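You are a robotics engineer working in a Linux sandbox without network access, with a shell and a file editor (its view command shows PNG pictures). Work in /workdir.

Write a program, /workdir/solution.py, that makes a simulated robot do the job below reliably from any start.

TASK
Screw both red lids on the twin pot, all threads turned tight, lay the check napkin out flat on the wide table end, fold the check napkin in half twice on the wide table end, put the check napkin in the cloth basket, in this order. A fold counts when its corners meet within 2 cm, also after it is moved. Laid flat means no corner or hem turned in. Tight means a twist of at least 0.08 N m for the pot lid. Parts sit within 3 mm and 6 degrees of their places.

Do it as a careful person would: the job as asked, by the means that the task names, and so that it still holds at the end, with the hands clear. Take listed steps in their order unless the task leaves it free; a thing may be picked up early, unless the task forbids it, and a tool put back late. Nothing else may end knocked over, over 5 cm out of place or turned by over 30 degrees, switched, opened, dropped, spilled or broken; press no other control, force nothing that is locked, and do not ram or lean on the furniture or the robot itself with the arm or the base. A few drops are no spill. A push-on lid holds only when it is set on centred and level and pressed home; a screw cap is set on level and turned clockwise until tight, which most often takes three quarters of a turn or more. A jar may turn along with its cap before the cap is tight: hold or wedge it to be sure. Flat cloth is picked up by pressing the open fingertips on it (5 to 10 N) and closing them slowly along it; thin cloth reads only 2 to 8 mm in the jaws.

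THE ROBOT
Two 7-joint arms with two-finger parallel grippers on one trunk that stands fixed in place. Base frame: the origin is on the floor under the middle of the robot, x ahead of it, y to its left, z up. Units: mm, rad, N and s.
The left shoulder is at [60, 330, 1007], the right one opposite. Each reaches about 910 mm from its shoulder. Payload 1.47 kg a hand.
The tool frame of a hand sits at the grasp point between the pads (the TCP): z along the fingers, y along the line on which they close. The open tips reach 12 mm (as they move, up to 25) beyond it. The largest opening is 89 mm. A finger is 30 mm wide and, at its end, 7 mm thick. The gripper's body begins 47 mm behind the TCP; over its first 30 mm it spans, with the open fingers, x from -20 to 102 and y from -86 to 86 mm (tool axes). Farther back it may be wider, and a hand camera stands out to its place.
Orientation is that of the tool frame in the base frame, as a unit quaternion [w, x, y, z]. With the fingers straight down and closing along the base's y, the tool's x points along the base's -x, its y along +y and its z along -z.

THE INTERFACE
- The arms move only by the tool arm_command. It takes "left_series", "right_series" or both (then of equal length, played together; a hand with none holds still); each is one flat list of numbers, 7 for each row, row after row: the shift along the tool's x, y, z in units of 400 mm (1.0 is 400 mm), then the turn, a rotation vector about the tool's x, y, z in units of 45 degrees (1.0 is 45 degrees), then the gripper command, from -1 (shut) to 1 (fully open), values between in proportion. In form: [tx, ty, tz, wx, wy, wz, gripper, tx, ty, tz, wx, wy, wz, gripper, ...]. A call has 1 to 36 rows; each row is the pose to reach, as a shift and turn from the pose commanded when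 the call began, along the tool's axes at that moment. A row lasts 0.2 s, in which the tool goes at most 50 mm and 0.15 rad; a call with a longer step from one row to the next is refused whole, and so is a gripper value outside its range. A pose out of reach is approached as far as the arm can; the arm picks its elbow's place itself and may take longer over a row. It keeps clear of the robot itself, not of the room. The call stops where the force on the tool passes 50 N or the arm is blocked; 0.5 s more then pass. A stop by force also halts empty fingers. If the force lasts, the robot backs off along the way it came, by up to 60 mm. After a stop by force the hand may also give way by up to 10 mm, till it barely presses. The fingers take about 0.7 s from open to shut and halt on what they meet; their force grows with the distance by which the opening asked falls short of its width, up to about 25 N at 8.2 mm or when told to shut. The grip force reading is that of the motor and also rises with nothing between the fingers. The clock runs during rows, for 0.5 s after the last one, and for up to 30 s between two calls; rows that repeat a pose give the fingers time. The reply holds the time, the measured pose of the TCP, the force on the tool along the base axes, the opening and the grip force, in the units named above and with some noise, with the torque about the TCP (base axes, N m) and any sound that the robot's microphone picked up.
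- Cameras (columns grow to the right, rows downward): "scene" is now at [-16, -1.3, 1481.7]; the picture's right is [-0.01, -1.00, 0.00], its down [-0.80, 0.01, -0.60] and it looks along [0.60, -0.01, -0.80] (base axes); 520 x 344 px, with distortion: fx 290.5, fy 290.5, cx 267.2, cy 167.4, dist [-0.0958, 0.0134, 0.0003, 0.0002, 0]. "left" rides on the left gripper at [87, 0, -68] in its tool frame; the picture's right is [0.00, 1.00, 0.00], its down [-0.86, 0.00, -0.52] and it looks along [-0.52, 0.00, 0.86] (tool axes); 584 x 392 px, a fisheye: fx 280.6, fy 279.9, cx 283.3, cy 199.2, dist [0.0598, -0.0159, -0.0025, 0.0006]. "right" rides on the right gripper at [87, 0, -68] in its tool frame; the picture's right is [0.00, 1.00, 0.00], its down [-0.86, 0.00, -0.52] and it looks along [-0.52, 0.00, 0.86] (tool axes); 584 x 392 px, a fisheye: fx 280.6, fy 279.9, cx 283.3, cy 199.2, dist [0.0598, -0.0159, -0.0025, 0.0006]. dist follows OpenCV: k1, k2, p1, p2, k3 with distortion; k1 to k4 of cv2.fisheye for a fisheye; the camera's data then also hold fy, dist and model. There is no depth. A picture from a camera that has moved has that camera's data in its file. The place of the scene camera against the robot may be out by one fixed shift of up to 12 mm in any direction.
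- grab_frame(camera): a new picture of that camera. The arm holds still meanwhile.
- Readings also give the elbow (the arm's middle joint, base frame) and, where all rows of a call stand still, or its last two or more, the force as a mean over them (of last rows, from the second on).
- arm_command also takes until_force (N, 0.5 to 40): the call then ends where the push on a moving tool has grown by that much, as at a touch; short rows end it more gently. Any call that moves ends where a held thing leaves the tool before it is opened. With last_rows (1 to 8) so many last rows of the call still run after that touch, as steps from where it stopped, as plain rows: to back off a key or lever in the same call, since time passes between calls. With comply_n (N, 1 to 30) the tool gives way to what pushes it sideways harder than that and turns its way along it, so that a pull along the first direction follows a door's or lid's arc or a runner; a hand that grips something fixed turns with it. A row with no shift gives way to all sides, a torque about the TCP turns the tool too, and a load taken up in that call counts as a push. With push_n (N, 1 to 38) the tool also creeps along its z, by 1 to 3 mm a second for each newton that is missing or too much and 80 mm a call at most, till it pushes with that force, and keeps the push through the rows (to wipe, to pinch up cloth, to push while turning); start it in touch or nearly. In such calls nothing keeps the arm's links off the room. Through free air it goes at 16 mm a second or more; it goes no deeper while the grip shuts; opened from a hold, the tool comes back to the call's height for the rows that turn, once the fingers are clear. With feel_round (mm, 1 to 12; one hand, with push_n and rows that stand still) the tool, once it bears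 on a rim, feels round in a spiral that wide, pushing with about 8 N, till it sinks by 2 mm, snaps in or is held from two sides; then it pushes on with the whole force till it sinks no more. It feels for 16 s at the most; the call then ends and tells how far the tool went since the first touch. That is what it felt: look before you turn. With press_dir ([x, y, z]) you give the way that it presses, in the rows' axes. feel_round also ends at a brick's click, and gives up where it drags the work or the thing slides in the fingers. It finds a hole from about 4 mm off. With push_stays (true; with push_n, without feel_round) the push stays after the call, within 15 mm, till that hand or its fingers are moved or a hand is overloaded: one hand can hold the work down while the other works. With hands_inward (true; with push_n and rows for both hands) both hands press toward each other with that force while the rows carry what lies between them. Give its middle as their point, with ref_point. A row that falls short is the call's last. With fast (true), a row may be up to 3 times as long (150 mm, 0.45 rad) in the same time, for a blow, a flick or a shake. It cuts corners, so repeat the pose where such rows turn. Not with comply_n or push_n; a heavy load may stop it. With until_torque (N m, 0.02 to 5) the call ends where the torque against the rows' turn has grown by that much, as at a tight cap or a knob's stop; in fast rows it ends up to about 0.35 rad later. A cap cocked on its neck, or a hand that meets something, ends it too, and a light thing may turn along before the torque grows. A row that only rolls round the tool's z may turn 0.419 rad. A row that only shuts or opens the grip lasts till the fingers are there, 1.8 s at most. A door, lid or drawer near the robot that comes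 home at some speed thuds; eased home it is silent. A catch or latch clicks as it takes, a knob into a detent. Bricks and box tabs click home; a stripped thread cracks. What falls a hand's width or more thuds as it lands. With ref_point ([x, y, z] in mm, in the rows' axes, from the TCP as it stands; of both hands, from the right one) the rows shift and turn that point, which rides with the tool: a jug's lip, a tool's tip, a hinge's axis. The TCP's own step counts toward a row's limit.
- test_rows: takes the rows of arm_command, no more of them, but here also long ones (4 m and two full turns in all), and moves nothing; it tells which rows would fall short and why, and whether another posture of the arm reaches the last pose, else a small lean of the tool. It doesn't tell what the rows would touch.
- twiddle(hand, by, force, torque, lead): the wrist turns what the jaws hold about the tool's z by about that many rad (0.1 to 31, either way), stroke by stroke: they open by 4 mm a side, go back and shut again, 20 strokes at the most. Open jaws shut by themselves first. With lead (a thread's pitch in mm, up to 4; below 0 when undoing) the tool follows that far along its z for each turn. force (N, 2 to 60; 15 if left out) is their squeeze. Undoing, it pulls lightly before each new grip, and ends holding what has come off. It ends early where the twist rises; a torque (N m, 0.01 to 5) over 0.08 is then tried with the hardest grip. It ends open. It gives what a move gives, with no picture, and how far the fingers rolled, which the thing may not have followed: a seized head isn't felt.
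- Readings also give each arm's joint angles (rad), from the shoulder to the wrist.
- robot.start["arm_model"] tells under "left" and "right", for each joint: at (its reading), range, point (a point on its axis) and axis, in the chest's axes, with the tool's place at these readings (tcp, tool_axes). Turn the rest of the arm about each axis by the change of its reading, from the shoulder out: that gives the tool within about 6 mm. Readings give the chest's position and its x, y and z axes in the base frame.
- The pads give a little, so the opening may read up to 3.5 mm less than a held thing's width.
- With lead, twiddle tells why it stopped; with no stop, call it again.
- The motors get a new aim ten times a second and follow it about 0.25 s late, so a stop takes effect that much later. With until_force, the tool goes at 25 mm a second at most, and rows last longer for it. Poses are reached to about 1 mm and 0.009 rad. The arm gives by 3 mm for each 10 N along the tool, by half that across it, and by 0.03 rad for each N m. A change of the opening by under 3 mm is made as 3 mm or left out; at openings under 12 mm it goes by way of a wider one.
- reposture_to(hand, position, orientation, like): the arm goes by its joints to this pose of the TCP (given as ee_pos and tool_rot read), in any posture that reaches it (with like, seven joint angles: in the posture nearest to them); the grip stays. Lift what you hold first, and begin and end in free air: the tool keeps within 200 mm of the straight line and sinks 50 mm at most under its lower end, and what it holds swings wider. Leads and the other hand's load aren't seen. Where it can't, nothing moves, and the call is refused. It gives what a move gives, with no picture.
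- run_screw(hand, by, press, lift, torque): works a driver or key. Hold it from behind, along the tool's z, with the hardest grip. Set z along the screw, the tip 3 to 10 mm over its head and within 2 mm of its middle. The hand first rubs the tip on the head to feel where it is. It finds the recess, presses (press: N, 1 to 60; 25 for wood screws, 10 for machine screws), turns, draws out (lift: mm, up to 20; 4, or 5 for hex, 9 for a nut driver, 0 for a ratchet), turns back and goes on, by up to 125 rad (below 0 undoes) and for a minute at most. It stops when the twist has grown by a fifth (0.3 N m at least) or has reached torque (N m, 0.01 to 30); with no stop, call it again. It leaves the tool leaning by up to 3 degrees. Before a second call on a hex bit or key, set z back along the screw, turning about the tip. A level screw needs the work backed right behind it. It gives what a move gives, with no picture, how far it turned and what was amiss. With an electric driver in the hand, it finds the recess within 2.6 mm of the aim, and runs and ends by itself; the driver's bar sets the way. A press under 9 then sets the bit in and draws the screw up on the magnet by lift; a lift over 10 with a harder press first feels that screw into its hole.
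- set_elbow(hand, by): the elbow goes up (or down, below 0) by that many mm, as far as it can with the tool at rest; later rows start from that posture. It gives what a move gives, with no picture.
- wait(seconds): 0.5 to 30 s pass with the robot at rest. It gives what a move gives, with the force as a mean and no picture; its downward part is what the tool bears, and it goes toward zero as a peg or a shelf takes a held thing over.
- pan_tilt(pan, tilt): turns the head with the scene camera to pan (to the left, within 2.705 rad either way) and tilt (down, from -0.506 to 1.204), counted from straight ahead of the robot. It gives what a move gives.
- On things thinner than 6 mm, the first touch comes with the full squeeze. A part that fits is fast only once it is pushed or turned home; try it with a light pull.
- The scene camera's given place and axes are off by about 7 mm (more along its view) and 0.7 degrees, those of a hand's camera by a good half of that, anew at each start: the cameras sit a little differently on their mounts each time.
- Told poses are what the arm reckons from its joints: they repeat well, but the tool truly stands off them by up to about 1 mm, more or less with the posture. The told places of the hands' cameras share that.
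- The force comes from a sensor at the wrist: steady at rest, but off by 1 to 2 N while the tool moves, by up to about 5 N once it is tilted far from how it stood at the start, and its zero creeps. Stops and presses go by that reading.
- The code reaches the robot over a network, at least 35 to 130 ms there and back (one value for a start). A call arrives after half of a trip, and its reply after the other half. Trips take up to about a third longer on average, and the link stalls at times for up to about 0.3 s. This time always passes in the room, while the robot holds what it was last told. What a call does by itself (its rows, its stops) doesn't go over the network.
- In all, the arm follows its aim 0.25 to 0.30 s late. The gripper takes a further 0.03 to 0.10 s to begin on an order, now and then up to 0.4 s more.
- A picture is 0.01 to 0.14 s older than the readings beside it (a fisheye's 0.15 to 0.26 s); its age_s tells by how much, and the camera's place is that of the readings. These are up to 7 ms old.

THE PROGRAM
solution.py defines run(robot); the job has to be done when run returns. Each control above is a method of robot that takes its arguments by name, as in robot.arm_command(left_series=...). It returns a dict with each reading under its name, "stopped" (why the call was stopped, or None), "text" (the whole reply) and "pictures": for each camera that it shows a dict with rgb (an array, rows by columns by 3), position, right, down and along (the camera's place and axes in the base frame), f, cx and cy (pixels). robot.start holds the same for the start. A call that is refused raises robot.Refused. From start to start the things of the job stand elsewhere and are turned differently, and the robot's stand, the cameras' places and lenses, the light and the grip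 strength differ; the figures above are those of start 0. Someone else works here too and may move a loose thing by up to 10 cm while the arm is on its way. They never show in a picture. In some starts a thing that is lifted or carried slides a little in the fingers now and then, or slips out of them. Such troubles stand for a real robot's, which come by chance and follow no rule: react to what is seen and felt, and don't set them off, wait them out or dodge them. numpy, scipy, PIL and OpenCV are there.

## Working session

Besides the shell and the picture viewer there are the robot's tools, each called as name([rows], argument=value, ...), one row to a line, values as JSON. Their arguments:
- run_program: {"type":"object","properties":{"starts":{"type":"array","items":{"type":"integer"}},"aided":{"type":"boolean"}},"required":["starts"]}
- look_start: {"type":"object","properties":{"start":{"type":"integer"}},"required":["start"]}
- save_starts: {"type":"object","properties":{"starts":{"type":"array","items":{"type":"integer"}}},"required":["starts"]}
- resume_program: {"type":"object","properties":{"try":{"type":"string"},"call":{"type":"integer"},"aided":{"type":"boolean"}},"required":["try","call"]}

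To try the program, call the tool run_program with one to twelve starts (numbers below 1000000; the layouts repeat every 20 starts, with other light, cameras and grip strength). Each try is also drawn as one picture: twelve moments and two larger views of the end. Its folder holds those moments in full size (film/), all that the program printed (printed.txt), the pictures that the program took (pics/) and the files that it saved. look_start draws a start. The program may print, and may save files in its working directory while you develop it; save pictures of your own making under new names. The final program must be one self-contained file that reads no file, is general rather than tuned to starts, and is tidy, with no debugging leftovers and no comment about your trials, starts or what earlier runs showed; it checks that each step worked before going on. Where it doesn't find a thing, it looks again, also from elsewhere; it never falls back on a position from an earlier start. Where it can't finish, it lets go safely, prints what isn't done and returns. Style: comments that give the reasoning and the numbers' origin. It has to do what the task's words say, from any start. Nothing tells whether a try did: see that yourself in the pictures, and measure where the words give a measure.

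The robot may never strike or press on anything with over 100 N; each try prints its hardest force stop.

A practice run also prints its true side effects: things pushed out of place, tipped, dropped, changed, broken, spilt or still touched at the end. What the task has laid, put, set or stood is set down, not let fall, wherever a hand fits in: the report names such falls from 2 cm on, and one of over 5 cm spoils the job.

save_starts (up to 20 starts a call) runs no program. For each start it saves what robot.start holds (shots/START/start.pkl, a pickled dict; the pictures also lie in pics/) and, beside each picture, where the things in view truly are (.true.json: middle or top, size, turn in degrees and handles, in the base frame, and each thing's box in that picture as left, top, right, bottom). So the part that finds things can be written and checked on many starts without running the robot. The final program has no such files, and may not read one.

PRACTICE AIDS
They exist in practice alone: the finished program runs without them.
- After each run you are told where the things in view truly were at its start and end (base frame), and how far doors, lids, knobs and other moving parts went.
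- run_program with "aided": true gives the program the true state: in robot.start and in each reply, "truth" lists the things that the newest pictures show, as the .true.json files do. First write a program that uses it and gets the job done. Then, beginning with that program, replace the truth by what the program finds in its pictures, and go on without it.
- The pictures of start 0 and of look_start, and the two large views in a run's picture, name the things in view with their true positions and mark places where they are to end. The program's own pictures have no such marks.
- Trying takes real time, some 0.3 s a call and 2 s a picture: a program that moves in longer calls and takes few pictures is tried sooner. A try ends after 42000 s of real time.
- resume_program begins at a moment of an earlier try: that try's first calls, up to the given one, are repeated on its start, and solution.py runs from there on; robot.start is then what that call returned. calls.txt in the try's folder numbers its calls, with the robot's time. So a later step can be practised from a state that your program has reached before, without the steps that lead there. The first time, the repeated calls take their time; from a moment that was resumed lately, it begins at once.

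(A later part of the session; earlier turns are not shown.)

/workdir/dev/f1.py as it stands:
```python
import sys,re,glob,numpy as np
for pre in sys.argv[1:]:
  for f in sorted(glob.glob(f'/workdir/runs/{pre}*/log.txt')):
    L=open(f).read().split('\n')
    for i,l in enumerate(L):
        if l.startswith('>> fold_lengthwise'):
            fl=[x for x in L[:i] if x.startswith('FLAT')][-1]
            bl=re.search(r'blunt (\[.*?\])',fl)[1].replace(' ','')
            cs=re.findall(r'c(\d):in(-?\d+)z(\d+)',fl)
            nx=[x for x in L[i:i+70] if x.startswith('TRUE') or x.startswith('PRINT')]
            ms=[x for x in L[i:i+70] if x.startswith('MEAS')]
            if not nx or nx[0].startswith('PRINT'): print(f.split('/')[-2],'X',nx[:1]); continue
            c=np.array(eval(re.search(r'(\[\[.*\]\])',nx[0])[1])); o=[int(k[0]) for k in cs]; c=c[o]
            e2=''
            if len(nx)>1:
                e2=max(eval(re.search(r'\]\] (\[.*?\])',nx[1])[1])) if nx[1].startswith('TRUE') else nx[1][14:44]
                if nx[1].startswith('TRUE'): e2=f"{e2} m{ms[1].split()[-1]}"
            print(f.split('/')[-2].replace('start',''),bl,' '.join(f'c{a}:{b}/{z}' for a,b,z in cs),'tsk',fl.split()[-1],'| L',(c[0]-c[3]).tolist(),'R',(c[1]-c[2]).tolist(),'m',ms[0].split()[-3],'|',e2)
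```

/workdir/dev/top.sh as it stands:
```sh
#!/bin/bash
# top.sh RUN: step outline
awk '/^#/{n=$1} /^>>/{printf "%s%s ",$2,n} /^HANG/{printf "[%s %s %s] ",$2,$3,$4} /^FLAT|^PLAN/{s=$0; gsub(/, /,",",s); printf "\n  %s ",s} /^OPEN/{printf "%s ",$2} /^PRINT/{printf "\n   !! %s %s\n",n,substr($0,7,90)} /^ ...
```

run_program(starts=[140,141,142,143,144,145,146,148,151,153,154,157], aided=true)

```text
start 140: the program ran to its end; ended at 627 s after 241 calls; force stops 0; side effects: none; picture: runs/095_start140/film.png
truly, at the start (base frame, mm): twin pot middle [602.0, -281.0, 759.0], turned -98.0 degrees; pot lid middle [504.0, -222.0, 731.0], turned -98.0 degrees; pot lid middle [491.0, -311.0, 731.0], turned -98.0 degrees; check napkin middle [581.0, 20.0, 739.0], its own corners [[518.0, 74.0, 724.0], [560.0, -60.0, 731.0], [533.0, -91.0, 738.0], [625.0, 94.0, 721.0]], 30% lying open; wide table end top [565.0, 0.0, 720.0], turned 90.0 degrees; cloth basket top [538.0, 342.0, 724.0], turned -94.0 degrees; cloth basket middle [538.0, 342.0, 737.0], turned -94.0 degrees; pot tray middle [547.0, -274.0, 726.0], turned -98.0 degrees
truly, at the end (base frame, mm): twin pot middle [614.0, -294.0, 759.0], turned -89.0 degrees; pot lid middle [508.0, -251.0, 731.0], turned -89.0 degrees; pot lid middle [510.0, -341.0, 731.0], turned -89.0 degrees; check napkin middle [535.0, 377.0, 726.0], its own corners [[598.0, 274.0, 730.0], [587.0, 273.0, 733.0], [581.0, 272.0, 731.0], [597.0, 277.0, 728.0]], 26% lying open; wide table end top [565.0, 0.0, 720.0], turned 90.0 degrees; cloth basket top [542.0, 378.0, 724.0], turned -92.0 degrees; cloth basket middle [542.0, 378.0, 737.0], turned -92.0 degrees; dish cloth middle [481.0, -601.0, 723.0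], its own corners [[544.0, -657.0, 721.0], [545.0, -650.0, 723.0], [542.0, -650.0, 724.0], [539.0, -655.0, 725.0]], 27% lying open; pot tray middle [559.0, -295.0, 726.0], turned -89.0 degrees; pastry brush middle [695.0, 540.0, 726.0], turned -94.0 degrees; food container middle [660.0, -590.0, 746.0], turned 94.0 degrees

start 141: the program ran to its end; ended at 588 s after 225 calls; force stops 0; side effects: none; picture: runs/095_start141/film.png
truly, at the start (base frame, mm): twin pot middle [733.0, -419.0, 759.0], turned -90.0 degrees; pot lid middle [627.0, -375.0, 731.0], turned -90.0 degrees; pot lid middle [628.0, -465.0, 731.0], turned -90.0 degrees; check napkin middle [731.0, -79.0, 739.0], its own corners [[668.0, -26.0, 724.0], [710.0, -160.0, 731.0], [683.0, -190.0, 738.0], [775.0, -6.0, 721.0]], 30% lying open; wide table end top [715.0, -100.0, 720.0], turned 90.0 degrees; cloth basket top [667.0, 238.0, 724.0], turned -89.0 degrees; pot tray middle [678.0, -420.0, 726.0], turned -90.0 degrees; cloth basket middle [667.0, 238.0, 737.0], turned -89.0 degrees
truly, at the end (base frame, mm): twin pot middle [733.0, -419.0, 759.0], turned -90.0 degrees; pot lid middle [627.0, -375.0, 731.0], turned -90.0 degrees; pot lid middle [628.0, -465.0, 731.0], turned -90.0 degrees; check napkin middle [629.0, -47.0, 727.0], its own corners [[696.0, -145.0, 721.0], [694.0, -146.0, 721.0], [701.0, -147.0, 721.0], [684.0, -99.0, 721.0]], 25% lying open; wide table end top [715.0, -100.0, 720.0], turned 90.0 degrees; cloth basket top [667.0, 259.0, 724.0], turned -90.0 degrees; pot tray middle [678.0, -420.0, 726.0], turned -90.0 degrees; cloth basket middle [667.0, 259.0, 737.0], turned -90.0 degrees
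napkin: fold 2 the corners lie some 23 mm apart
napkin: the arm fell short

start 142: the program ran to its end; ended at 796 s after 300 calls; force stops 0; side effects: none; picture: runs/095_start142/film.png
truly, at the start (base frame, mm): twin pot middle [538.0, -239.0, 759.0], turned -95.0 degrees; pot lid middle [438.0, -184.0, 731.0], turned -95.0 degrees; pot lid middle [429.0, -274.0, 731.0], turned -95.0 degrees; check napkin middle [531.0, 70.0, 739.0], its own corners [[468.0, 124.0, 724.0], [510.0, -10.0, 731.0], [483.0, -41.0, 738.0], [575.0, 144.0, 721.0]], 30% lying open; wide table end top [515.0, 50.0, 720.0], turned 90.0 degrees; cloth basket top [478.0, 394.0, 724.0], turned -101.0 degrees; pot tray middle [483.0, -234.0, 726.0], turned -95.0 degrees; cloth basket middle [478.0, 394.0, 737.0], turned -101.0 degrees
truly, at the end (base frame, mm): twin pot middle [549.0, -258.0, 759.0], turned -87.0 degrees; pot lid middle [442.0, -219.0, 731.0], turned -87.0 degrees; pot lid middle [447.0, -309.0, 731.0], turned -87.0 degrees; check napkin middle [424.0, 110.0, 722.0], its own corners [[488.0, 7.0, 728.0], [471.0, 1.0, 721.0], [472.0, 2.0, 729.0], [487.0, 19.0, 727.0]], 27% lying open; wide table end top [515.0, 50.0, 720.0], turned 90.0 degrees; cloth basket top [484.0, 431.0, 724.0], turned -100.0 degrees; cloth basket middle [484.0, 431.0, 737.0], turned -100.0 degrees; dish cloth middle [431.0, -551.0, 723.0], its own corners [[494.0, -607.0, 721.0], [495.0, -600.0, 723.0], [492.0, -600.0, 724.0], [489.0, -605.0, 725.0]], 27% lying open; pot tray middle [494.0, -261.0, 726.0], turned -87.0 degrees; food container middle [610.0, -540.0, 746.0], turned 94.0 degrees; pastry brush middle [645.0, 590.0, 726.0], turned -94.0 degrees
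napkin: fold 2 the corners lie some 82 mm apart
napkin: fold 2 the corners lie some 32 mm apart

start 143: the program ran to its end; ended at 545 s after 206 calls; force stops 0; side effects: none; picture: runs/095_start143/film.png
truly, at the start (base frame, mm): twin pot middle [687.0, -292.0, 759.0], turned -94.0 degrees; pot lid middle [586.0, -240.0, 731.0], turned -94.0 degrees; pot lid middle [579.0, -330.0, 731.0], turned -94.0 degrees; check napkin middle [681.0, 21.0, 739.0], its own corners [[618.0, 74.0, 724.0], [660.0, -60.0, 731.0], [633.0, -90.0, 738.0], [725.0, 94.0, 721.0]], 30% lying open; wide table end top [665.0, 0.0, 720.0], turned 90.0 degrees; cloth basket top [609.0, 397.0, 724.0], turned -94.0 degrees; dish cloth middle [581.0, -601.0, 723.0], its own corners [[644.0, -657.0, 721.0], [645.0, -650.0, 723.0], [642.0, -650.0, 724.0], [639.0, -655.0, 725.0]], 27% lying open; food container middle [760.0, -590.0, 746.0], turned 94.0 degrees; cloth basket middle [609.0, 397.0, 737.0], turned -94.0 degrees
truly, at the end (base frame, mm): twin pot middle [687.0, -292.0, 759.0], turned -94.0 degrees; pot lid middle [586.0, -240.0, 731.0], turned -94.0 degrees; pot lid middle [579.0, -330.0, 731.0], turned -94.0 degrees; check napkin middle [552.0, 104.0, 726.0], its own corners [[577.0, -1.0, 723.0], [568.0, -6.0, 720.0], [638.0, 8.0, 721.0], [587.0, 15.0, 729.0]], 30% lying open; wide table end top [665.0, 0.0, 720.0], turned 90.0 degrees; cloth basket top [609.0, 397.0, 724.0], turned -94.0 degrees; cloth basket middle [609.0, 397.0, 737.0], turned -94.0 degrees; dish cloth middle [581.0, -601.0, 723.0], its own corners [[644.0, -657.0, 721.0], [645.0, -650.0, 723.0], [642.0, -650.0, 724.0], [639.0, -655.0, 725.0]], 27% lying open; pot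 tray middle [632.0, -288.0, 726.0], turned -94.0 degrees
napkin: fold 2 the corners lie some 28 mm apart
napkin: fold 2 the corners lie some 50 mm apart

start 144: the program ran to its end; ended at 644 s after 231 calls; force stops 0; side effects: none; picture: runs/095_start144/film.png
truly, at the start (base frame, mm): twin pot middle [580.0, -205.0, 759.0], turned -86.0 degrees; pot lid middle [472.0, -168.0, 731.0], turned -86.0 degrees; pot lid middle [479.0, -258.0, 731.0], turned -86.0 degrees; check napkin middle [581.0, 120.0, 739.0], its own corners [[518.0, 174.0, 724.0], [560.0, 40.0, 731.0], [533.0, 9.0, 738.0], [625.0, 194.0, 721.0]], 30% lying open; wide table end top [565.0, 100.0, 720.0], turned 90.0 degrees; cloth basket top [519.0, 438.0, 724.0], turned -85.0 degrees; pot tray middle [525.0, -209.0, 726.0], turned -86.0 degrees; cloth basket middle [519.0, 438.0, 737.0], turned -85.0 degrees
truly, at the end (base frame, mm): twin pot middle [580.0, -205.0, 759.0], turned -86.0 degrees; pot lid middle [472.0, -168.0, 731.0], turned -86.0 degrees; pot lid middle [479.0, -258.0, 731.0], turned -86.0 degrees; check napkin middle [508.0, 470.0, 727.0], its own corners [[573.0, 370.0, 732.0], [578.0, 374.0, 733.0], [576.0, 375.0, 737.0], [571.0, 377.0, 730.0]], 26% lying open; wide table end top [565.0, 100.0, 720.0], turned 90.0 degrees; cloth basket top [515.0, 474.0, 724.0], turned -87.0 degrees; dish cloth middle [481.0, -501.0, 723.0], its own corners [[544.0, -557.0, 721.0], [545.0, -550.0, 723.0], [542.0, -550.0, 724.0], [539.0, -555.0, 725.0]], 27% lying open; cloth basket middle [515.0, 474.0, 737.0], turned -87.0 degrees; pot tray middle [525.0, -209.0, 726.0], turned -86.0 degrees; food container middle [660.0, -490.0, 746.0], turned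 94.0 degrees; pastry brush middle [695.0, 640.0, 726.0], turned -94.0 degrees
napkin: fold 2 the corners lie some 45 mm apart

start 145: the program ran to its end; ended at 569 s after 210 calls; force stops 0; side effects: none; picture: runs/095_start145/film.png
truly, at the start (base frame, mm): twin pot middle [594.0, -239.0, 759.0], turned -90.0 degrees; pot lid middle [489.0, -194.0, 731.0], turned -90.0 degrees; pot lid middle [489.0, -284.0, 731.0], turned -90.0 degrees; check napkin middle [581.0, 70.0, 739.0], its own corners [[518.0, 124.0, 724.0], [560.0, -10.0, 731.0], [533.0, -41.0, 738.0], [625.0, 144.0, 721.0]], 30% lying open; wide table end top [565.0, 50.0, 720.0], turned 90.0 degrees; cloth basket top [500.0, 425.0, 724.0], turned -94.0 degrees; pot tray middle [539.0, -239.0, 726.0], turned -90.0 degrees; cloth basket middle [500.0, 425.0, 737.0], turned -94.0 degrees
truly, at the end (base frame, mm): twin pot middle [594.0, -239.0, 759.0], turned -90.0 degrees; pot lid middle [489.0, -194.0, 731.0], turned -90.0 degrees; pot lid middle [489.0, -284.0, 731.0], turned -90.0 degrees; check napkin middle [482.0, 104.0, 723.0], its own corners [[539.0, -5.0, 724.0], [541.0, 3.0, 725.0], [558.0, 11.0, 721.0], [544.0, 14.0, 725.0]], 27% lying open; wide table end top [565.0, 50.0, 720.0], turned 90.0 degrees; cloth basket top [502.0, 445.0, 724.0], turned -93.0 degrees; cloth basket middle [502.0, 445.0, 737.0], turned -93.0 degrees; dish cloth middle [481.0, -551.0, 723.0], its own corners [[544.0, -607.0, 721.0], [545.0, -600.0, 723.0], [542.0, -600.0, 724.0], [539.0, -605.0, 725.0]], 27% lying open; pot tray middle [539.0, -239.0, 726.0], turned -90.0 degrees; food container middle [660.0, -540.0, 746.0], turned 94.0 degrees
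napkin: fold 2 the corners lie some 22 mm apart

start 146: the program ran to its end; ended at 694 s after 269 calls; force stops 0; side effects: none; picture: runs/095_start146/film.png
truly, at the start (base frame, mm): twin pot middle [631.0, -406.0, 759.0], turned -96.0 degrees; pot lid middle [531.0, -349.0, 731.0], turned -96.0 degrees; pot lid middle [521.0, -439.0, 731.0], turned -96.0 degrees; check napkin middle [631.0, -80.0, 739.0], its own corners [[568.0, -26.0, 724.0], [610.0, -160.0, 731.0], [583.0, -190.0, 738.0], [675.0, -6.0, 721.0]], 30% lying open; wide table end top [615.0, -100.0, 720.0], turned 90.0 degrees; cloth basket top [566.0, 297.0, 724.0], turned -86.0 degrees; cloth basket middle [566.0, 297.0, 737.0], turned -86.0 degrees; pot tray middle [576.0, -400.0, 726.0], turned -96.0 degrees
truly, at the end (base frame, mm): twin pot middle [631.0, -406.0, 759.0], turned -96.0 degrees; pot lid middle [531.0, -349.0, 731.0], turned -96.0 degrees; pot lid middle [521.0, -439.0, 731.0], turned -96.0 degrees; check napkin middle [537.0, 12.0, 724.0], its own corners [[615.0, -83.0, 728.0], [600.0, -85.0, 725.0], [609.0, -78.0, 728.0], [608.0, -63.0, 722.0]], 26% lying open; wide table end top [615.0, -100.0, 720.0], turned 90.0 degrees; cloth basket top [566.0, 297.0, 724.0], turned -86.0 degrees; pot tray middle [576.0, -400.0, 726.0], turned -96.0 degrees; cloth basket middle [566.0, 297.0, 737.0], turned -86.0 degrees; dish cloth middle [531.0, -701.0, 723.0], its own corners [[594.0, -757.0, 721.0], [595.0, -750.0, 723.0], [592.0, -750.0, 724.0], [589.0, -755.0, 725.0]], 27% lying open
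napkin: the arm fell short

start 148: the program ran to its end; ended at 602 s after 240 calls; force stops 0; side effects: none; picture: runs/095_start148/film.png
truly, at the start (base frame, mm): twin pot middle [583.0, -296.0, 759.0], turned -85.0 degrees; pot lid middle [474.0, -259.0, 731.0], turned -85.0 degrees; pot lid middle [481.0, -349.0, 731.0], turned -85.0 degrees; check napkin middle [581.0, 20.0, 739.0], its own corners [[518.0, 74.0, 724.0], [560.0, -60.0, 731.0], [533.0, -91.0, 738.0], [625.0, 94.0, 721.0]], 30% lying open; wide table end top [565.0, 0.0, 720.0], turned 90.0 degrees; cloth basket top [515.0, 438.0, 724.0], turned -93.0 degrees; pot tray middle [528.0, -300.0, 726.0], turned -85.0 degrees; cloth basket middle [515.0, 438.0, 737.0], turned -93.0 degrees
truly, at the end (base frame, mm): twin pot middle [583.0, -296.0, 759.0], turned -85.0 degrees; pot lid middle [474.0, -259.0, 731.0], turned -85.0 degrees; pot lid middle [481.0, -349.0, 731.0], turned -85.0 degrees; check napkin middle [483.0, 109.0, 723.0], its own corners [[536.0, -1.0, 721.0], [530.0, -3.0, 721.0], [545.0, 8.0, 723.0], [544.0, 18.0, 724.0]], 26% lying open; wide table end top [565.0, 0.0, 720.0], turned 90.0 degrees; cloth basket top [515.0, 438.0, 724.0], turned -93.0 degrees; cloth basket middle [515.0, 438.0, 737.0], turned -93.0 degrees; dish cloth middle [481.0, -601.0, 723.0], its own corners [[544.0, -657.0, 721.0], [545.0, -650.0, 723.0], [542.0, -650.0, 724.0], [539.0, -655.0, 725.0]], 27% lying open; pot tray middle [528.0, -300.0, 726.0], turned -85.0 degrees; food container middle [660.0, -590.0, 746.0], turned 94.0 degrees; pastry brush middle [695.0, 540.0, 726.0], turned -94.0 degrees
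napkin: fold 2 the corners lie some 19 mm apart

start 151: the program ran to its end; ended at 1681 s after 645 calls; force stops 0; side effects: none; picture: runs/095_start151/film.png
truly, at the start (base frame, mm): twin pot middle [638.0, -283.0, 759.0], turned -86.0 degrees; pot lid middle [531.0, -244.0, 731.0], turned -86.0 degrees; pot lid middle [536.0, -334.0, 731.0], turned -86.0 degrees; check napkin middle [631.0, 20.0, 739.0], its own corners [[568.0, 74.0, 724.0], [610.0, -60.0, 731.0], [583.0, -91.0, 738.0], [675.0, 94.0, 721.0]], 30% lying open; wide table end top [615.0, 0.0, 720.0], turned 90.0 degrees; cloth basket top [590.0, 350.0, 724.0], turned -92.0 degrees; cloth basket middle [590.0, 350.0, 737.0], turned -92.0 degrees; pot tray middle [583.0, -286.0, 726.0], turned -86.0 degrees
truly, at the end (base frame, mm): twin pot middle [639.0, -298.0, 759.0], turned -86.0 degrees; pot lid middle [531.0, -260.0, 731.0], turned -86.0 degrees; pot lid middle [537.0, -350.0, 731.0], turned -86.0 degrees; check napkin middle [519.0, 11.0, 719.0], its own corners [[409.0, 180.0, 663.0], [428.0, -176.0, 682.0], [657.0, -196.0, 721.0], [625.0, 209.0, 721.0]], 81% lying open; wide table end top [615.0, 0.0, 720.0], turned 90.0 degrees; cloth basket top [593.0, 386.0, 724.0], turned -90.0 degrees; dish cloth middle [531.0, -601.0, 723.0], its own corners [[594.0, -657.0, 721.0], [595.0, -650.0, 723.0], [592.0, -650.0, 724.0], [589.0, -655.0, 725.0]], 27% lying open; cloth basket middle [593.0, 386.0, 737.0], turned -90.0 degrees; pot tray middle [584.0, -302.0, 726.0], turned -86.0 degrees
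napkin: fold 2 the corners lie some 46 mm apart
napkin: a corner doesn't come to lie flat
napkin: the napkin doesn't come to lie flat

start 153: the program ran to its end; ended at 605 s after 238 calls; force stops 0; side effects: none; picture: runs/095_start153/film.png
truly, at the start (base frame, mm): twin pot middle [536.0, -323.0, 759.0], turned -87.0 degrees; pot lid middle [429.0, -284.0, 731.0], turned -87.0 degrees; pot lid middle [434.0, -374.0, 731.0], turned -87.0 degrees; check napkin middle [531.0, 20.0, 739.0], its own corners [[468.0, 74.0, 724.0], [510.0, -60.0, 731.0], [483.0, -91.0, 738.0], [575.0, 94.0, 721.0]], 30% lying open; wide table end top [515.0, 0.0, 720.0], turned 90.0 degrees; cloth basket top [476.0, 331.0, 724.0], turned -88.0 degrees; pot tray middle [481.0, -326.0, 726.0], turned -87.0 degrees; cloth basket middle [476.0, 331.0, 737.0], turned -88.0 degrees
truly, at the end (base frame, mm): twin pot middle [536.0, -323.0, 759.0], turned -87.0 degrees; pot lid middle [429.0, -284.0, 731.0], turned -87.0 degrees; pot lid middle [434.0, -374.0, 731.0], turned -87.0 degrees; check napkin middle [416.0, 62.0, 724.0], its own corners [[484.0, -38.0, 723.0], [494.0, -26.0, 721.0], [405.0, -66.0, 721.0], [397.0, -60.0, 727.0]], 29% lying open; wide table end top [515.0, 0.0, 720.0], turned 90.0 degrees; cloth basket top [474.0, 356.0, 724.0], turned -89.0 degrees; cloth basket middle [474.0, 356.0, 737.0], turned -89.0 degrees; pot tray middle [481.0, -326.0, 726.0], turned -87.0 degrees; dish cloth middle [431.0, -601.0, 723.0], its own corners [[494.0, -657.0, 721.0], [495.0, -650.0, 723.0], [492.0, -650.0, 724.0], [489.0, -655.0, 725.0]], 27% lying open; food container middle [610.0, -590.0, 746.0], turned 94.0 degrees; pastry brush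 middle [645.0, 540.0, 726.0], turned -94.0 degrees
napkin: fold 2 the corners lie some 72 mm apart
napkin: fold 2 the corners lie some 69 mm apart

start 154: the program ran to its end; ended at 1629 s after 619 calls; force stops 0; side effects: none; picture: runs/095_start154/film.png
truly, at the start (base frame, mm): twin pot middle [640.0, -284.0, 759.0], turned -87.0 degrees; pot lid middle [533.0, -244.0, 731.0], turned -87.0 degrees; pot lid middle [538.0, -334.0, 731.0], turned -87.0 degrees; check napkin middle [631.0, 20.0, 739.0], its own corners [[568.0, 74.0, 724.0], [610.0, -60.0, 731.0], [583.0, -90.0, 738.0], [675.0, 94.0, 721.0]], 30% lying open; wide table end top [615.0, 0.0, 720.0], turned 90.0 degrees; cloth basket top [589.0, 376.0, 724.0], turned -87.0 degrees; dish cloth middle [531.0, -601.0, 723.0], its own corners [[594.0, -657.0, 721.0], [595.0, -650.0, 723.0], [592.0, -650.0, 724.0], [589.0, -655.0, 725.0]], 27% lying open; cloth basket middle [589.0, 376.0, 737.0], turned -87.0 degrees; food container middle [710.0, -590.0, 746.0], turned 94.0 degrees
truly, at the end (base frame, mm): twin pot middle [640.0, -284.0, 759.0], turned -87.0 degrees; pot lid middle [533.0, -244.0, 731.0], turned -87.0 degrees; pot lid middle [538.0, -334.0, 731.0], turned -87.0 degrees; check napkin middle [580.0, 404.0, 727.0], its own corners [[647.0, 304.0, 733.0], [639.0, 304.0, 731.0], [640.0, 305.0, 731.0], [643.0, 308.0, 730.0]], 25% lying open; wide table end top [615.0, 0.0, 720.0], turned 90.0 degrees; cloth basket top [586.0, 403.0, 724.0], turned -89.0 degrees; cloth basket middle [586.0, 403.0, 737.0], turned -89.0 degrees; dish cloth middle [531.0, -601.0, 723.0], its own corners [[594.0, -657.0, 721.0], [595.0, -650.0, 723.0], [592.0, -650.0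, 724.0], [589.0, -655.0, 725.0]], 27% lying open; pot tray middle [585.0, -287.0, 726.0], turned -87.0 degrees; pastry brush middle [745.0, 540.0, 726.0], turned -94.0 degrees
napkin: a corner doesn't come to lie flat
napkin: stopped in row 10 (right hand): the held thing left the tool; the commanded pose is now the measured one

start 157: the program ran to its end; ended at 824 s after 327 calls; force stops 0; side effects: none; picture: runs/095_start157/film.png
truly, at the start (base frame, mm): twin pot middle [642.0, -302.0, 759.0], turned -83.0 degrees; pot lid middle [533.0, -270.0, 731.0], turned -83.0 degrees; pot lid middle [544.0, -360.0, 731.0], turned -83.0 degrees; check napkin middle [631.0, 20.0, 739.0], its own corners [[568.0, 74.0, 724.0], [610.0, -60.0, 731.0], [583.0, -90.0, 738.0], [675.0, 94.0, 721.0]], 30% lying open; wide table end top [615.0, 0.0, 720.0], turned 90.0 degrees; cloth basket top [578.0, 404.0, 724.0], turned -100.0 degrees; pot tray middle [588.0, -309.0, 726.0], turned -83.0 degrees; cloth basket middle [578.0, 404.0, 737.0], turned -100.0 degrees
truly, at the end (base frame, mm): twin pot middle [642.0, -302.0, 759.0], turned -83.0 degrees; pot lid middle [533.0, -270.0, 731.0], turned -83.0 degrees; pot lid middle [544.0, -360.0, 731.0], turned -83.0 degrees; check napkin middle [533.0, 112.0, 724.0], its own corners [[594.0, 7.0, 721.0], [611.0, 30.0, 722.0], [602.0, 17.0, 721.0], [569.0, -6.0, 723.0]], 28% lying open; wide table end top [615.0, 0.0, 720.0], turned 90.0 degrees; cloth basket top [578.0, 404.0, 724.0], turned -100.0 degrees; cloth basket middle [578.0, 404.0, 737.0], turned -100.0 degrees; dish cloth middle [531.0, -601.0, 723.0], its own corners [[594.0, -657.0, 721.0], [595.0, -650.0, 723.0], [592.0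, -650.0, 724.0], [589.0, -655.0, 725.0]], 27% lying open; pot tray middle [588.0, -309.0, 726.0], turned -83.0 degrees
napkin: found no long hem
napkin: fold 2 the corners lie some 48 mm apart
```

```bash
cd /workdir; python3 dev/f2.py 095;  python3 dev/f1.py 095 | sed 's/, /,/g'; for s in 151 154; do dev/top.sh 095_start$s | grep -v "^ *{.*draw_out" | cut -c1-170 | tail -n +6 | head -24; done
```

```text
140 W40 L in(01,23) [13.2 11.7] mid [-1.3 -5.3] slide [ 7.9 -3.1] gath [-22, 12, 12, -23] op 5.2/4.8 2.2/1.9 2.2/1.9 hangdx -5 dz 6 err 13.7 ['8.8']
140 W46 L in(01,23) [10.6  9.6] mid [ 4.9 -1.1] slide [ 7.  -1.7] gath [-25, 16, 22, -26] op 3.3/3.7 3.0/3.3 3.0/3.3 hangdx -7 dz 8 err 23.9 ['16.9']
141 W46 R in(01,23) [ 8.6 10.1] mid [ 0.8 -2.2] slide [7.9 3. ] gath [-18, 23, 31, -17] op 6.8/4.8 3.2/2.4 3.2/2.4 hangdx 15 dz 14 err 39.7 ['22.7']
141 W40 R in(01,23) [12.2 12.7] mid [ 0.2 -4.3] slide [10.   5.2] gath [-13, 22, 22, -13] op 5.2/2.8 2.0/2.8 2.0/2.8 hangdx 1 dz 10 err 50.9 ['12.6']
142 W40 L in(01,23) [11.7  9.2] mid [ -1.3 -10.3] slide [ 6.1 -2.9] gath [-18, 12, 14, -16] op 1.6/4.0 1.6/2.9 1.6/2.9 hangdx 86 dz 25 err 121.0 ['81.7']
142 W46 L in(01,23) [10.8 10.8] mid [ 4.7 -3.8] slide [ 6.2 -0.8] gath [-25, 14, 19, -25] op 4.0/2.4 4.0/2.4 4.0/2.4 hangdx 0 dz 8 err 24.8 ['31.9']
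143 W46 L in(01,23) [10.7 11.7] mid [ 0.3 -0.2] slide [ 8.5 -3.3] gath [-27, 20, 21, -28] op 6.5/2.4 6.5/2.4 6.5/2.4 hangdx 2 dz 4 err 15.3 ['27.6']
143 W40 L in(01,23) [11.3 10.8] mid [5.2 0.2] slide [ 7.5 -4.8] gath [-23, 13, 15, -23] op 1.6/1.9 1.6/1.9 1.6/1.9 hangdx 30 dz 13 err 71.4 ['49.8']
144 W40 L in(01,23) [11.5 11. ] mid [ 2.3 -5.2] slide [ 7.4 -1. ] gath [-21, 13, 14, -22] op 6.4/6.4 2.8/2.0 2.8/2.0 hangdx 2 dz 8 err 39.2 ['44.5']
144 W46 L in(01,23) [10.3  9.8] mid [ 6.3 -2.2] slide [6.5 0.2] gath [-23, 17, 18, -25] op 2.8/3.2 2.8/2.0 2.8/2.0 hangdx 2 dz 11 err 19.5 ['7.6']
145 W46 L in(01,23) [10.7  9.2] mid [ 0.6 -4.9] slide [ 7.3 -2.5] gath [-32, 24, 24, -32] op 4.3/3.1 3.6/3.1 3.6/3.1 hangdx 1 dz 9 err 23.6 ['15.2']
145 W40 L in(01,23) [9.6 8.6] mid [ 4.2 -5.8] slide [ 7.  -2.9] gath [-18, 16, 17, -19] op 3.1/3.1 1.9/3.1 1.9/3.1 hangdx 11 dz 14 err 25.0 ['22.3']
146 W46 L in(01,23) [10.6  7.1] mid [ 3.7 -4.8] slide [ 8.1 -1.6] gath [-25, 15, 16, -24] op 6.0/6.5 2.3/1.6 2.3/1.6 hangdx -4 dz 6 err 22.8 ['16.1']
146 W40 L in(01,23) [9.3 4.8] mid [ 5.  -2.5] slide [ 6.7 -4.3] gath [-24, 16, 17, -26] op 3.6/4.7 2.9/2.3 2.9/2.3 hangdx -6 dz 8 err 23.6 ['11.1']
148 W40 L in(01,23) [9.3 9.8] mid [ 7.6 -0.4] slide [ 5.5 -1.5] gath [-25, 15, 16, -24] op 4.8/3.2 2.4/1.6 2.4/1.6 hangdx 1 dz 5 err 14.6 ['13.4']
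148 W46 L in(01,23) [9.2 7.7] mid [ 5.9 -0.1] slide [ 7.4 -2.4] gath [-26, 19, 19, -26] op 7.2/5.6 2.8/2.8 2.8/2.8 hangdx 9 dz 16 err 25.4 ['18.7']
151 W46 L in(01,23) [7.5 2.5] mid [-0.9 -7.4] slide [ 7.2 -4. ] gath [-22, 18, 19, -21] op 7.4/2.3 3.1/2.0 3.1/2.0 hangdx -6 dz 19 err 55.2 ['46.5']
153 W46 L in(01,23) [9.8 9.3] mid [ 3.4 -4.6] slide [ 5.1 -3.7] gath [-27, 15, 18, -27] op 3.1/3.5 3.1/2.7 3.1/2.7 hangdx 2 dz 12 err 56.7 ['71.9']
153 W40 L in(01,23) [ 6.9 11.4] mid [-1.7  8.3] slide [ 4.9 -4.3] gath [14, -23, -24, 13] op 2.7/3.1 2.0/2.7 2.0/2.7 hangdx -72 dz -21 err 103.0 ['68.6']
154 W40 L in(01,23) [9.2 7.2] mid [ 1.5 -3.5] slide [ 9.3 -1.4] gath [-18, 13, 14, -18] op 4.4/3.2 4.4/2.8 4.4/2.8 hangdx 3 dz 12 err 25.8 ['5.8']
157 W40 L in(01,23) [12. 11.] mid [ 1.9 -4.1] slide [ 9.6 -3.4] gath [-26, 15, 15, -27] op 4.7/3.6 4.0/3.2 4.0/3.2 hangdx 1 dz 10 err 16.4 ['5.6']
157 W46 L in(01,23) [8.7 5.7] mid [-1.9  2.1] slide [ 7.3 -3.5] gath [16, -32, -32, 14] op 5.0/2.9 3.6/2.9 2.5/2.9 hangdx -17 dz -12 err 55.3 ['48.4']
095_140 [10,11,9,15] c0:1/1 c1:2/7 c2:-1/1 c3:6/3 tsk 7 | L [2,7,-3] R [1,1,0] m 5.1 | 13.7 m8.8
095_140 [14,12,14,19] c0:3/1 c1:0/1 c2:17/1 c3:2/1 tsk -12 | L [-3,7,-1] R [5,5,1] m 9.2 | 23.9 m16.9
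095_141 [14,12,11,18] c0:2/2 c1:1/6 c2:-2/1 c3:1/1 tsk 2 | L [-2,2,0] R [-1,4,-2] m 6.8 | 39.7 m22.7
095_141 [14,12,11,15] c0:3/1 c1:2/7 c2:-1/1 c3:7/2 tsk 8 | L [0,8,-3] R [-1,1,-1] m 6.6 | 50.9 m12.6
095_142 [12,11,11,14] c0:2/1 c1:3/8 c2:0/1 c3:8/3 tsk 12 | L [3,17,-4] R [2,1,-5] m 1.0 | 121.0 m81.7
095_142 [12,12,11,15] c0:2/4 c1:2/7 c2:-1/2 c3:6/4 tsk 16 | L [0,12,-3] R [0,5,-4] m 3.9 | 24.8 m31.9
095_143 [12,11,9,19] c0:1/1 c1:1/5 c2:-1/1 c3:-0/1 tsk 0 | L [-2,0,0] R [0,1,-1] m 7.2 | 15.3 m27.6
095_143 [11,11,11,15] c0:-2/1 c1:2/4 c2:0/1 c3:1/1 tsk 8 | L [-1,5,0] R [2,5,0] m 2.8 | 71.4 m49.8
095_144 [11,11,11,15] c0:0/1 c1:3/5 c2:-1/1 c3:7/2 tsk 15 | L [1,10,-1] R [0,5,0] m 11.4 | 39.2 m44.5
095_144 [11,12,11,18] c0:-1/3 c1:3/5 c2:-0/1 c3:3/1 tsk 17 | L [0,11,2] R [1,6,0] m 0.9 | 19.5 m7.6
095_145 [9,10,9,15] c0:1/1 c1:-1/7 c2:-1/1 c3:7/2 tsk 11 | L [1,10,-3] R [2,1,-1] m 5.4 | 23.6 m15.2
095_145 [9,11,11,14] c0:-0/3 c1:2/3 c2:-2/1 c3:6/3 tsk 18 | L [2,14,-2] R [0,6,-1] m 1.0 | 25.0 m22.3
095_146 [11,11,9,12] c0:0/2 c1:1/7 c2:-1/1 c3:10/6 tsk 19 | L [6,13,-5] R [1,4,-1] m 1.1 | 22.8 m16.1
095_146 [9,11,15,15] c0:5/7 c1:3/7 c2:15/1 c3:9/2 tsk -1 | L [1,12,-1] R [8,3,-4] m 8.4 | 23.6 m11.1
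095_148 [9,11,18,14] c0:-2/1 c1:1/6 c2:-1/1 c3:2/1 tsk 15 | L [-1,9,0] R [0,7,0] m 0.5 | 14.6 m13.4
095_148 [9,12,12,12] c0:-0/3 c1:3/7 c2:1/1 c3:1/1 tsk 9 | L [1,9,-1] R [2,3,-1] m 0.5 | 25.4 m18.7
095_151 [14,12,11,16] c0:-5/1 c1:1/4 c2:-1/1 c3:-5/1 tsk -3 | L [-1,10,0] R [11,3,0] m 2.1 | 55.2 m46.5
095_153 [9,9,9,14] c0:-1/4 c1:-0/6 c2:-4/1 c3:7/2 tsk 14 | L [1,14,-4] R [0,2,0] m 1.3 | 56.7 m71.9
095_153 [9,7,9,12] c2:-1/1 c3:-1/0 c0:-3/2 c1:2/8 tsk 15 | L [-1,11,-8] R [10,9,-1] m 4.7 | 103.0 m68.6
095_154 [9,11,15,15] c0:-1/5 c1:3/4 c2:-1/1 c3:16/11 tsk 9 | L [5,11,-10] R [-1,-1,0] m 3.8 | 25.8 m5.8
095_157 [12,11,15,15] c0:-0/3 c1:1/8 c2:-4/2 c3:7/3 tsk 12 | L [2,12,-4] R [0,0,-4] m 1.8 | 16.4 m5.6
095_157 [9,10,11,11] c2:-1/1 c3:9/13 c0:5/1 c1:-4/1 tsk 3 | L [-4,4,1] R [-2,4,0] m 4.6 | 55.3 m48.4
  FLAT blunt [14,12,11,16] skew -4 [401,271,412,265] c0:in-5z1 c1:in1z4 c2:in-1z1 c3:in-5z1 off[-1. -5.] tskew -3 fold_lengthwise#101 
  M [412.8,138.7,416.8,131.9] strip 2.1 T [[594,228,721],[588,-183,721],[577,-186,721],[595,218,721]] top 732.0 0.49 fold_crosswise#116 
  PLAN {'left': [13.0,-0.0],'right': [24.0,-0.0]} -60 
  M [190.5,138.2,234.2,139.3] strip 37.7 packet 46.5 T [[590,-19,721],[592,2,722],[593,7,724],[585,36,720]] top 746.0 0.25 
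   !! #138 napkin: fold 2 the corners lie some 46 mm apart
put_down#138 
  {[185,144,238,138] gaps [5,3,14,7] area 0.261 skew 36} LONG#144 catch#150 [444 l:c0@32 r:c2@6] swap#161 [369 l:c0@31 r:c1@21] True  
  {[407,274,413,270] gaps [2,2,8,13] area 0.999 skew 18} smooth#186 
  FLAT blunt [11,16,14,25] skew 17 [407,273,412,270] c0:in2z3 c1:in3z2 c2:in1z1 c3:in18z1 off[-2. -2.] tskew 34 iron#190 
  FLAT blunt [12,16,9,32] skew 0 [414,274,415,272] c0:in1z4 c1:in4z3 c2:in1z1 c3:in16z1 off[-1. -2.] tskew 20 iron#199 
  FLAT blunt [9,15,14,31] skew -5 [415,273,416,273] c0:in1z3 c1:in3z2 c2:in1z1 c3:in17z1 off[-0. -2.] tskew 14 iron#208 iron#213 
  FLAT blunt [9,14,15,29] skew -5 [416,274,417,272] c0:in1z3 c1:in4z2 c2:in1z1 c3:in16z1 off[ 0. -3.] tskew 14 
   !! #223 napkin: a corner doesn't come to lie flat
put_down#223 
  {[415,275,417,272] gaps [4,3,5,9] area 1.022 skew -3} LONG#228 catch#234 [459 l:c0@50 r:c2@26] swap#245 [377 l:c0@50 r:c1@24] True  
  {[377,277,416,266] gaps [1,1,8,15] area 0.968 skew -9} NEAR#270 [362 l:c0@40 r:c1@21]  
  {[402,277,416,269] gaps [6,3,7,10] area 1.001 skew 8} LONG#288 catch#294 [470 l:c0@31 r:c2@24] swap#305 [369 l:c0@28 r:c1@25] True  
  {[409,271,409,274] gaps [6,0,15,9] area 0.992 skew 16} LONG#330 catch#344 [440 l:c0@32 r:c2@45] swap#355 [367 l:c0@31 r:c1@22] True  
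  {[388,252,417,234] gaps [6,1,10,13] area 0.888 skew 2} NEAR#380 [367 l:c0@38 r:c1@38]  
  {[407,276,416,270] gaps [2,21,8,9] area 1.001 skew 12} LONG#398 catch#404 [435 l:c0@33 r:c2@23] swap#415 [373 l:c0@33 r:c1@21] True  
  {[388,275,416,267] gaps [0,3,7,12] area 0.979 skew 4} LONG#440 catch#446 [474 l:c0@25 r:c2@26] swap#457 [379 l:c0@17 r:c1@22] True  
  {[392,273,417,266] gaps [2,2,4,12] area 0.979 skew 3} LONG#482 catch#488 [447 l:c0@28 r:c2@22] swap#499 [376 l:c0@25 r:c1@21] True  
  {[388,273,416,266] gaps [0,2,7,13] area 0.975 skew 0} LONG#524 catch#530 [471 l:c0@14 r:c2@25] swap#541 [377 l:c0@14 r:c1@21] True  
  {[403,271,414,269] gaps [0,3,5,13] area 0.989 skew 16} LONG#566 catch#572 [478 l:c0@16 r:c2@24] swap#583 [374 l:c0@16 r:c1@22] True  
  FLAT blunt [16,9,12,15] skew -10 [407,269,415,272] c3:in5z10 c2:in-1z10 c1:in-1z6 c0:in0z2 off[-2.  0.] tskew -15 iron#138 
  FLAT blunt [16,9,9,14] skew -12 [410,267,416,271] c3:in5z10 c2:in-1z10 c1:in-0z6 c0:in1z1 off[-1. -0.] tskew -17 iron#147 
  FLAT blunt [18,9,11,11] skew -8 [410,269,416,271] c3:in5z10 c2:in-2z9 c1:in-0z5 c0:in1z1 off[-1.  1.] tskew -15 
   !! #156 napkin: a corner doesn't come to lie flat
put_down#156 
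  {[410,270,418,272] gaps [3,1,0,5] area 1.008 skew -9} LONG#161 catch#167 [474 l:c3@23 r:c1@23] swap#178 [388 l:c3@9 r:c2@28] True  
  {[406,271,408,271] gaps [5,0,5,7] area 0.993 skew 7} LONG#203 catch#209 [467 l:c3@25 r:c1@24] swap#220 [392 l:c3@24 r:c2@25] True  
  {[408,270,409,271] gaps [6,2,4,6] area 0.995 skew 11} LONG#245 catch#251 [470 l:c3@27 r:c1@24] swap#262 [384 l:c3@27 r:c2@22] False catch#276 [439 l:c0@34 r:c2@25] swap
  {[416,275,408,265] gaps [11,4,4,5] area 0.995 skew 15} LONG#342 catch#348 [450 l:c3@16 r:c1@24] swap#369 [385 l:c3@17 r:c2@22] True  
  {[408,269,411,275] gaps [8,2,5,4] area 1.0 skew 12} LONG#394 catch#400 [463 l:c3@22 r:c1@25] swap#411 [370 l:c3@26 r:c2@22] False catch#425 [429 l:c0@23 r:c2@24] catch#
   !! #474 napkin: stopped in row 10 (right hand): the held thing left the tool; the commanded pose i
put_down#474 
  {[151,131,120,110] gaps [6,23,10,10] area 0.139 skew -30} LONG#482 catch#489 [426 l:c3@26 r:c1@63] catch#501 [468 l:c3@7 r:c1@65] swap#512 [389 l:c0@30 r:c1@65] True  
  {[409,270,410,274] gaps [1,4,9,10] area 0.997 skew -13} smooth#538 
  FLAT blunt [11,12,19,16] skew -14 [409,271,411,275] c0:in1z3 c1:in6z4 c2:in1z1 c3:in14z11 off[-4.  2.] tskew 4 iron#542 
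  FLAT blunt [10,11,18,16] skew -9 [413,269,413,276] c0:in0z4 c1:in4z4 c2:in0z1 c3:in16z11 off[-1.  1.] tskew 9 iron#551 
  FLAT blunt [9,12,16,14] skew -11 [414,269,412,275] c0:in-0z6 c1:in3z4 c2:in-0z1 c3:in16z11 off[0. 2.] tskew 8 iron#560 
  FLAT blunt [9,11,15,15] skew -10 [415,268,411,274] c0:in-1z5 c1:in3z4 c2:in-1z1 c3:in16z11 off[1. 2.] tskew 9 fold_lengthwise#569 
  M [414.4,135.3,419.9,140.4] strip 3.8 T [[588,240,721],[588,-175,721],[589,-174,721],[583,229,731]] top 733.0 0.5 fold_crosswise#584 
  PLAN {'left': [13.0,0.0],'right': [24.0,0.0]} -51 
  M [211.5,142.6,211.5,136.7] strip 10.1 packet 5.8 T [[597,6,721],[589,6,722],[590,9,724],[582,27,721]] top 741.0 0.26 put_in_basket#606 take_crest#608 
  M [213.8,144.1,213.8,142.0] strip 12.7 packet 9.6 T [[647,304,733],[639,304,731],[640,305,731],[643,308,730]] top 740.0 0.25 
```

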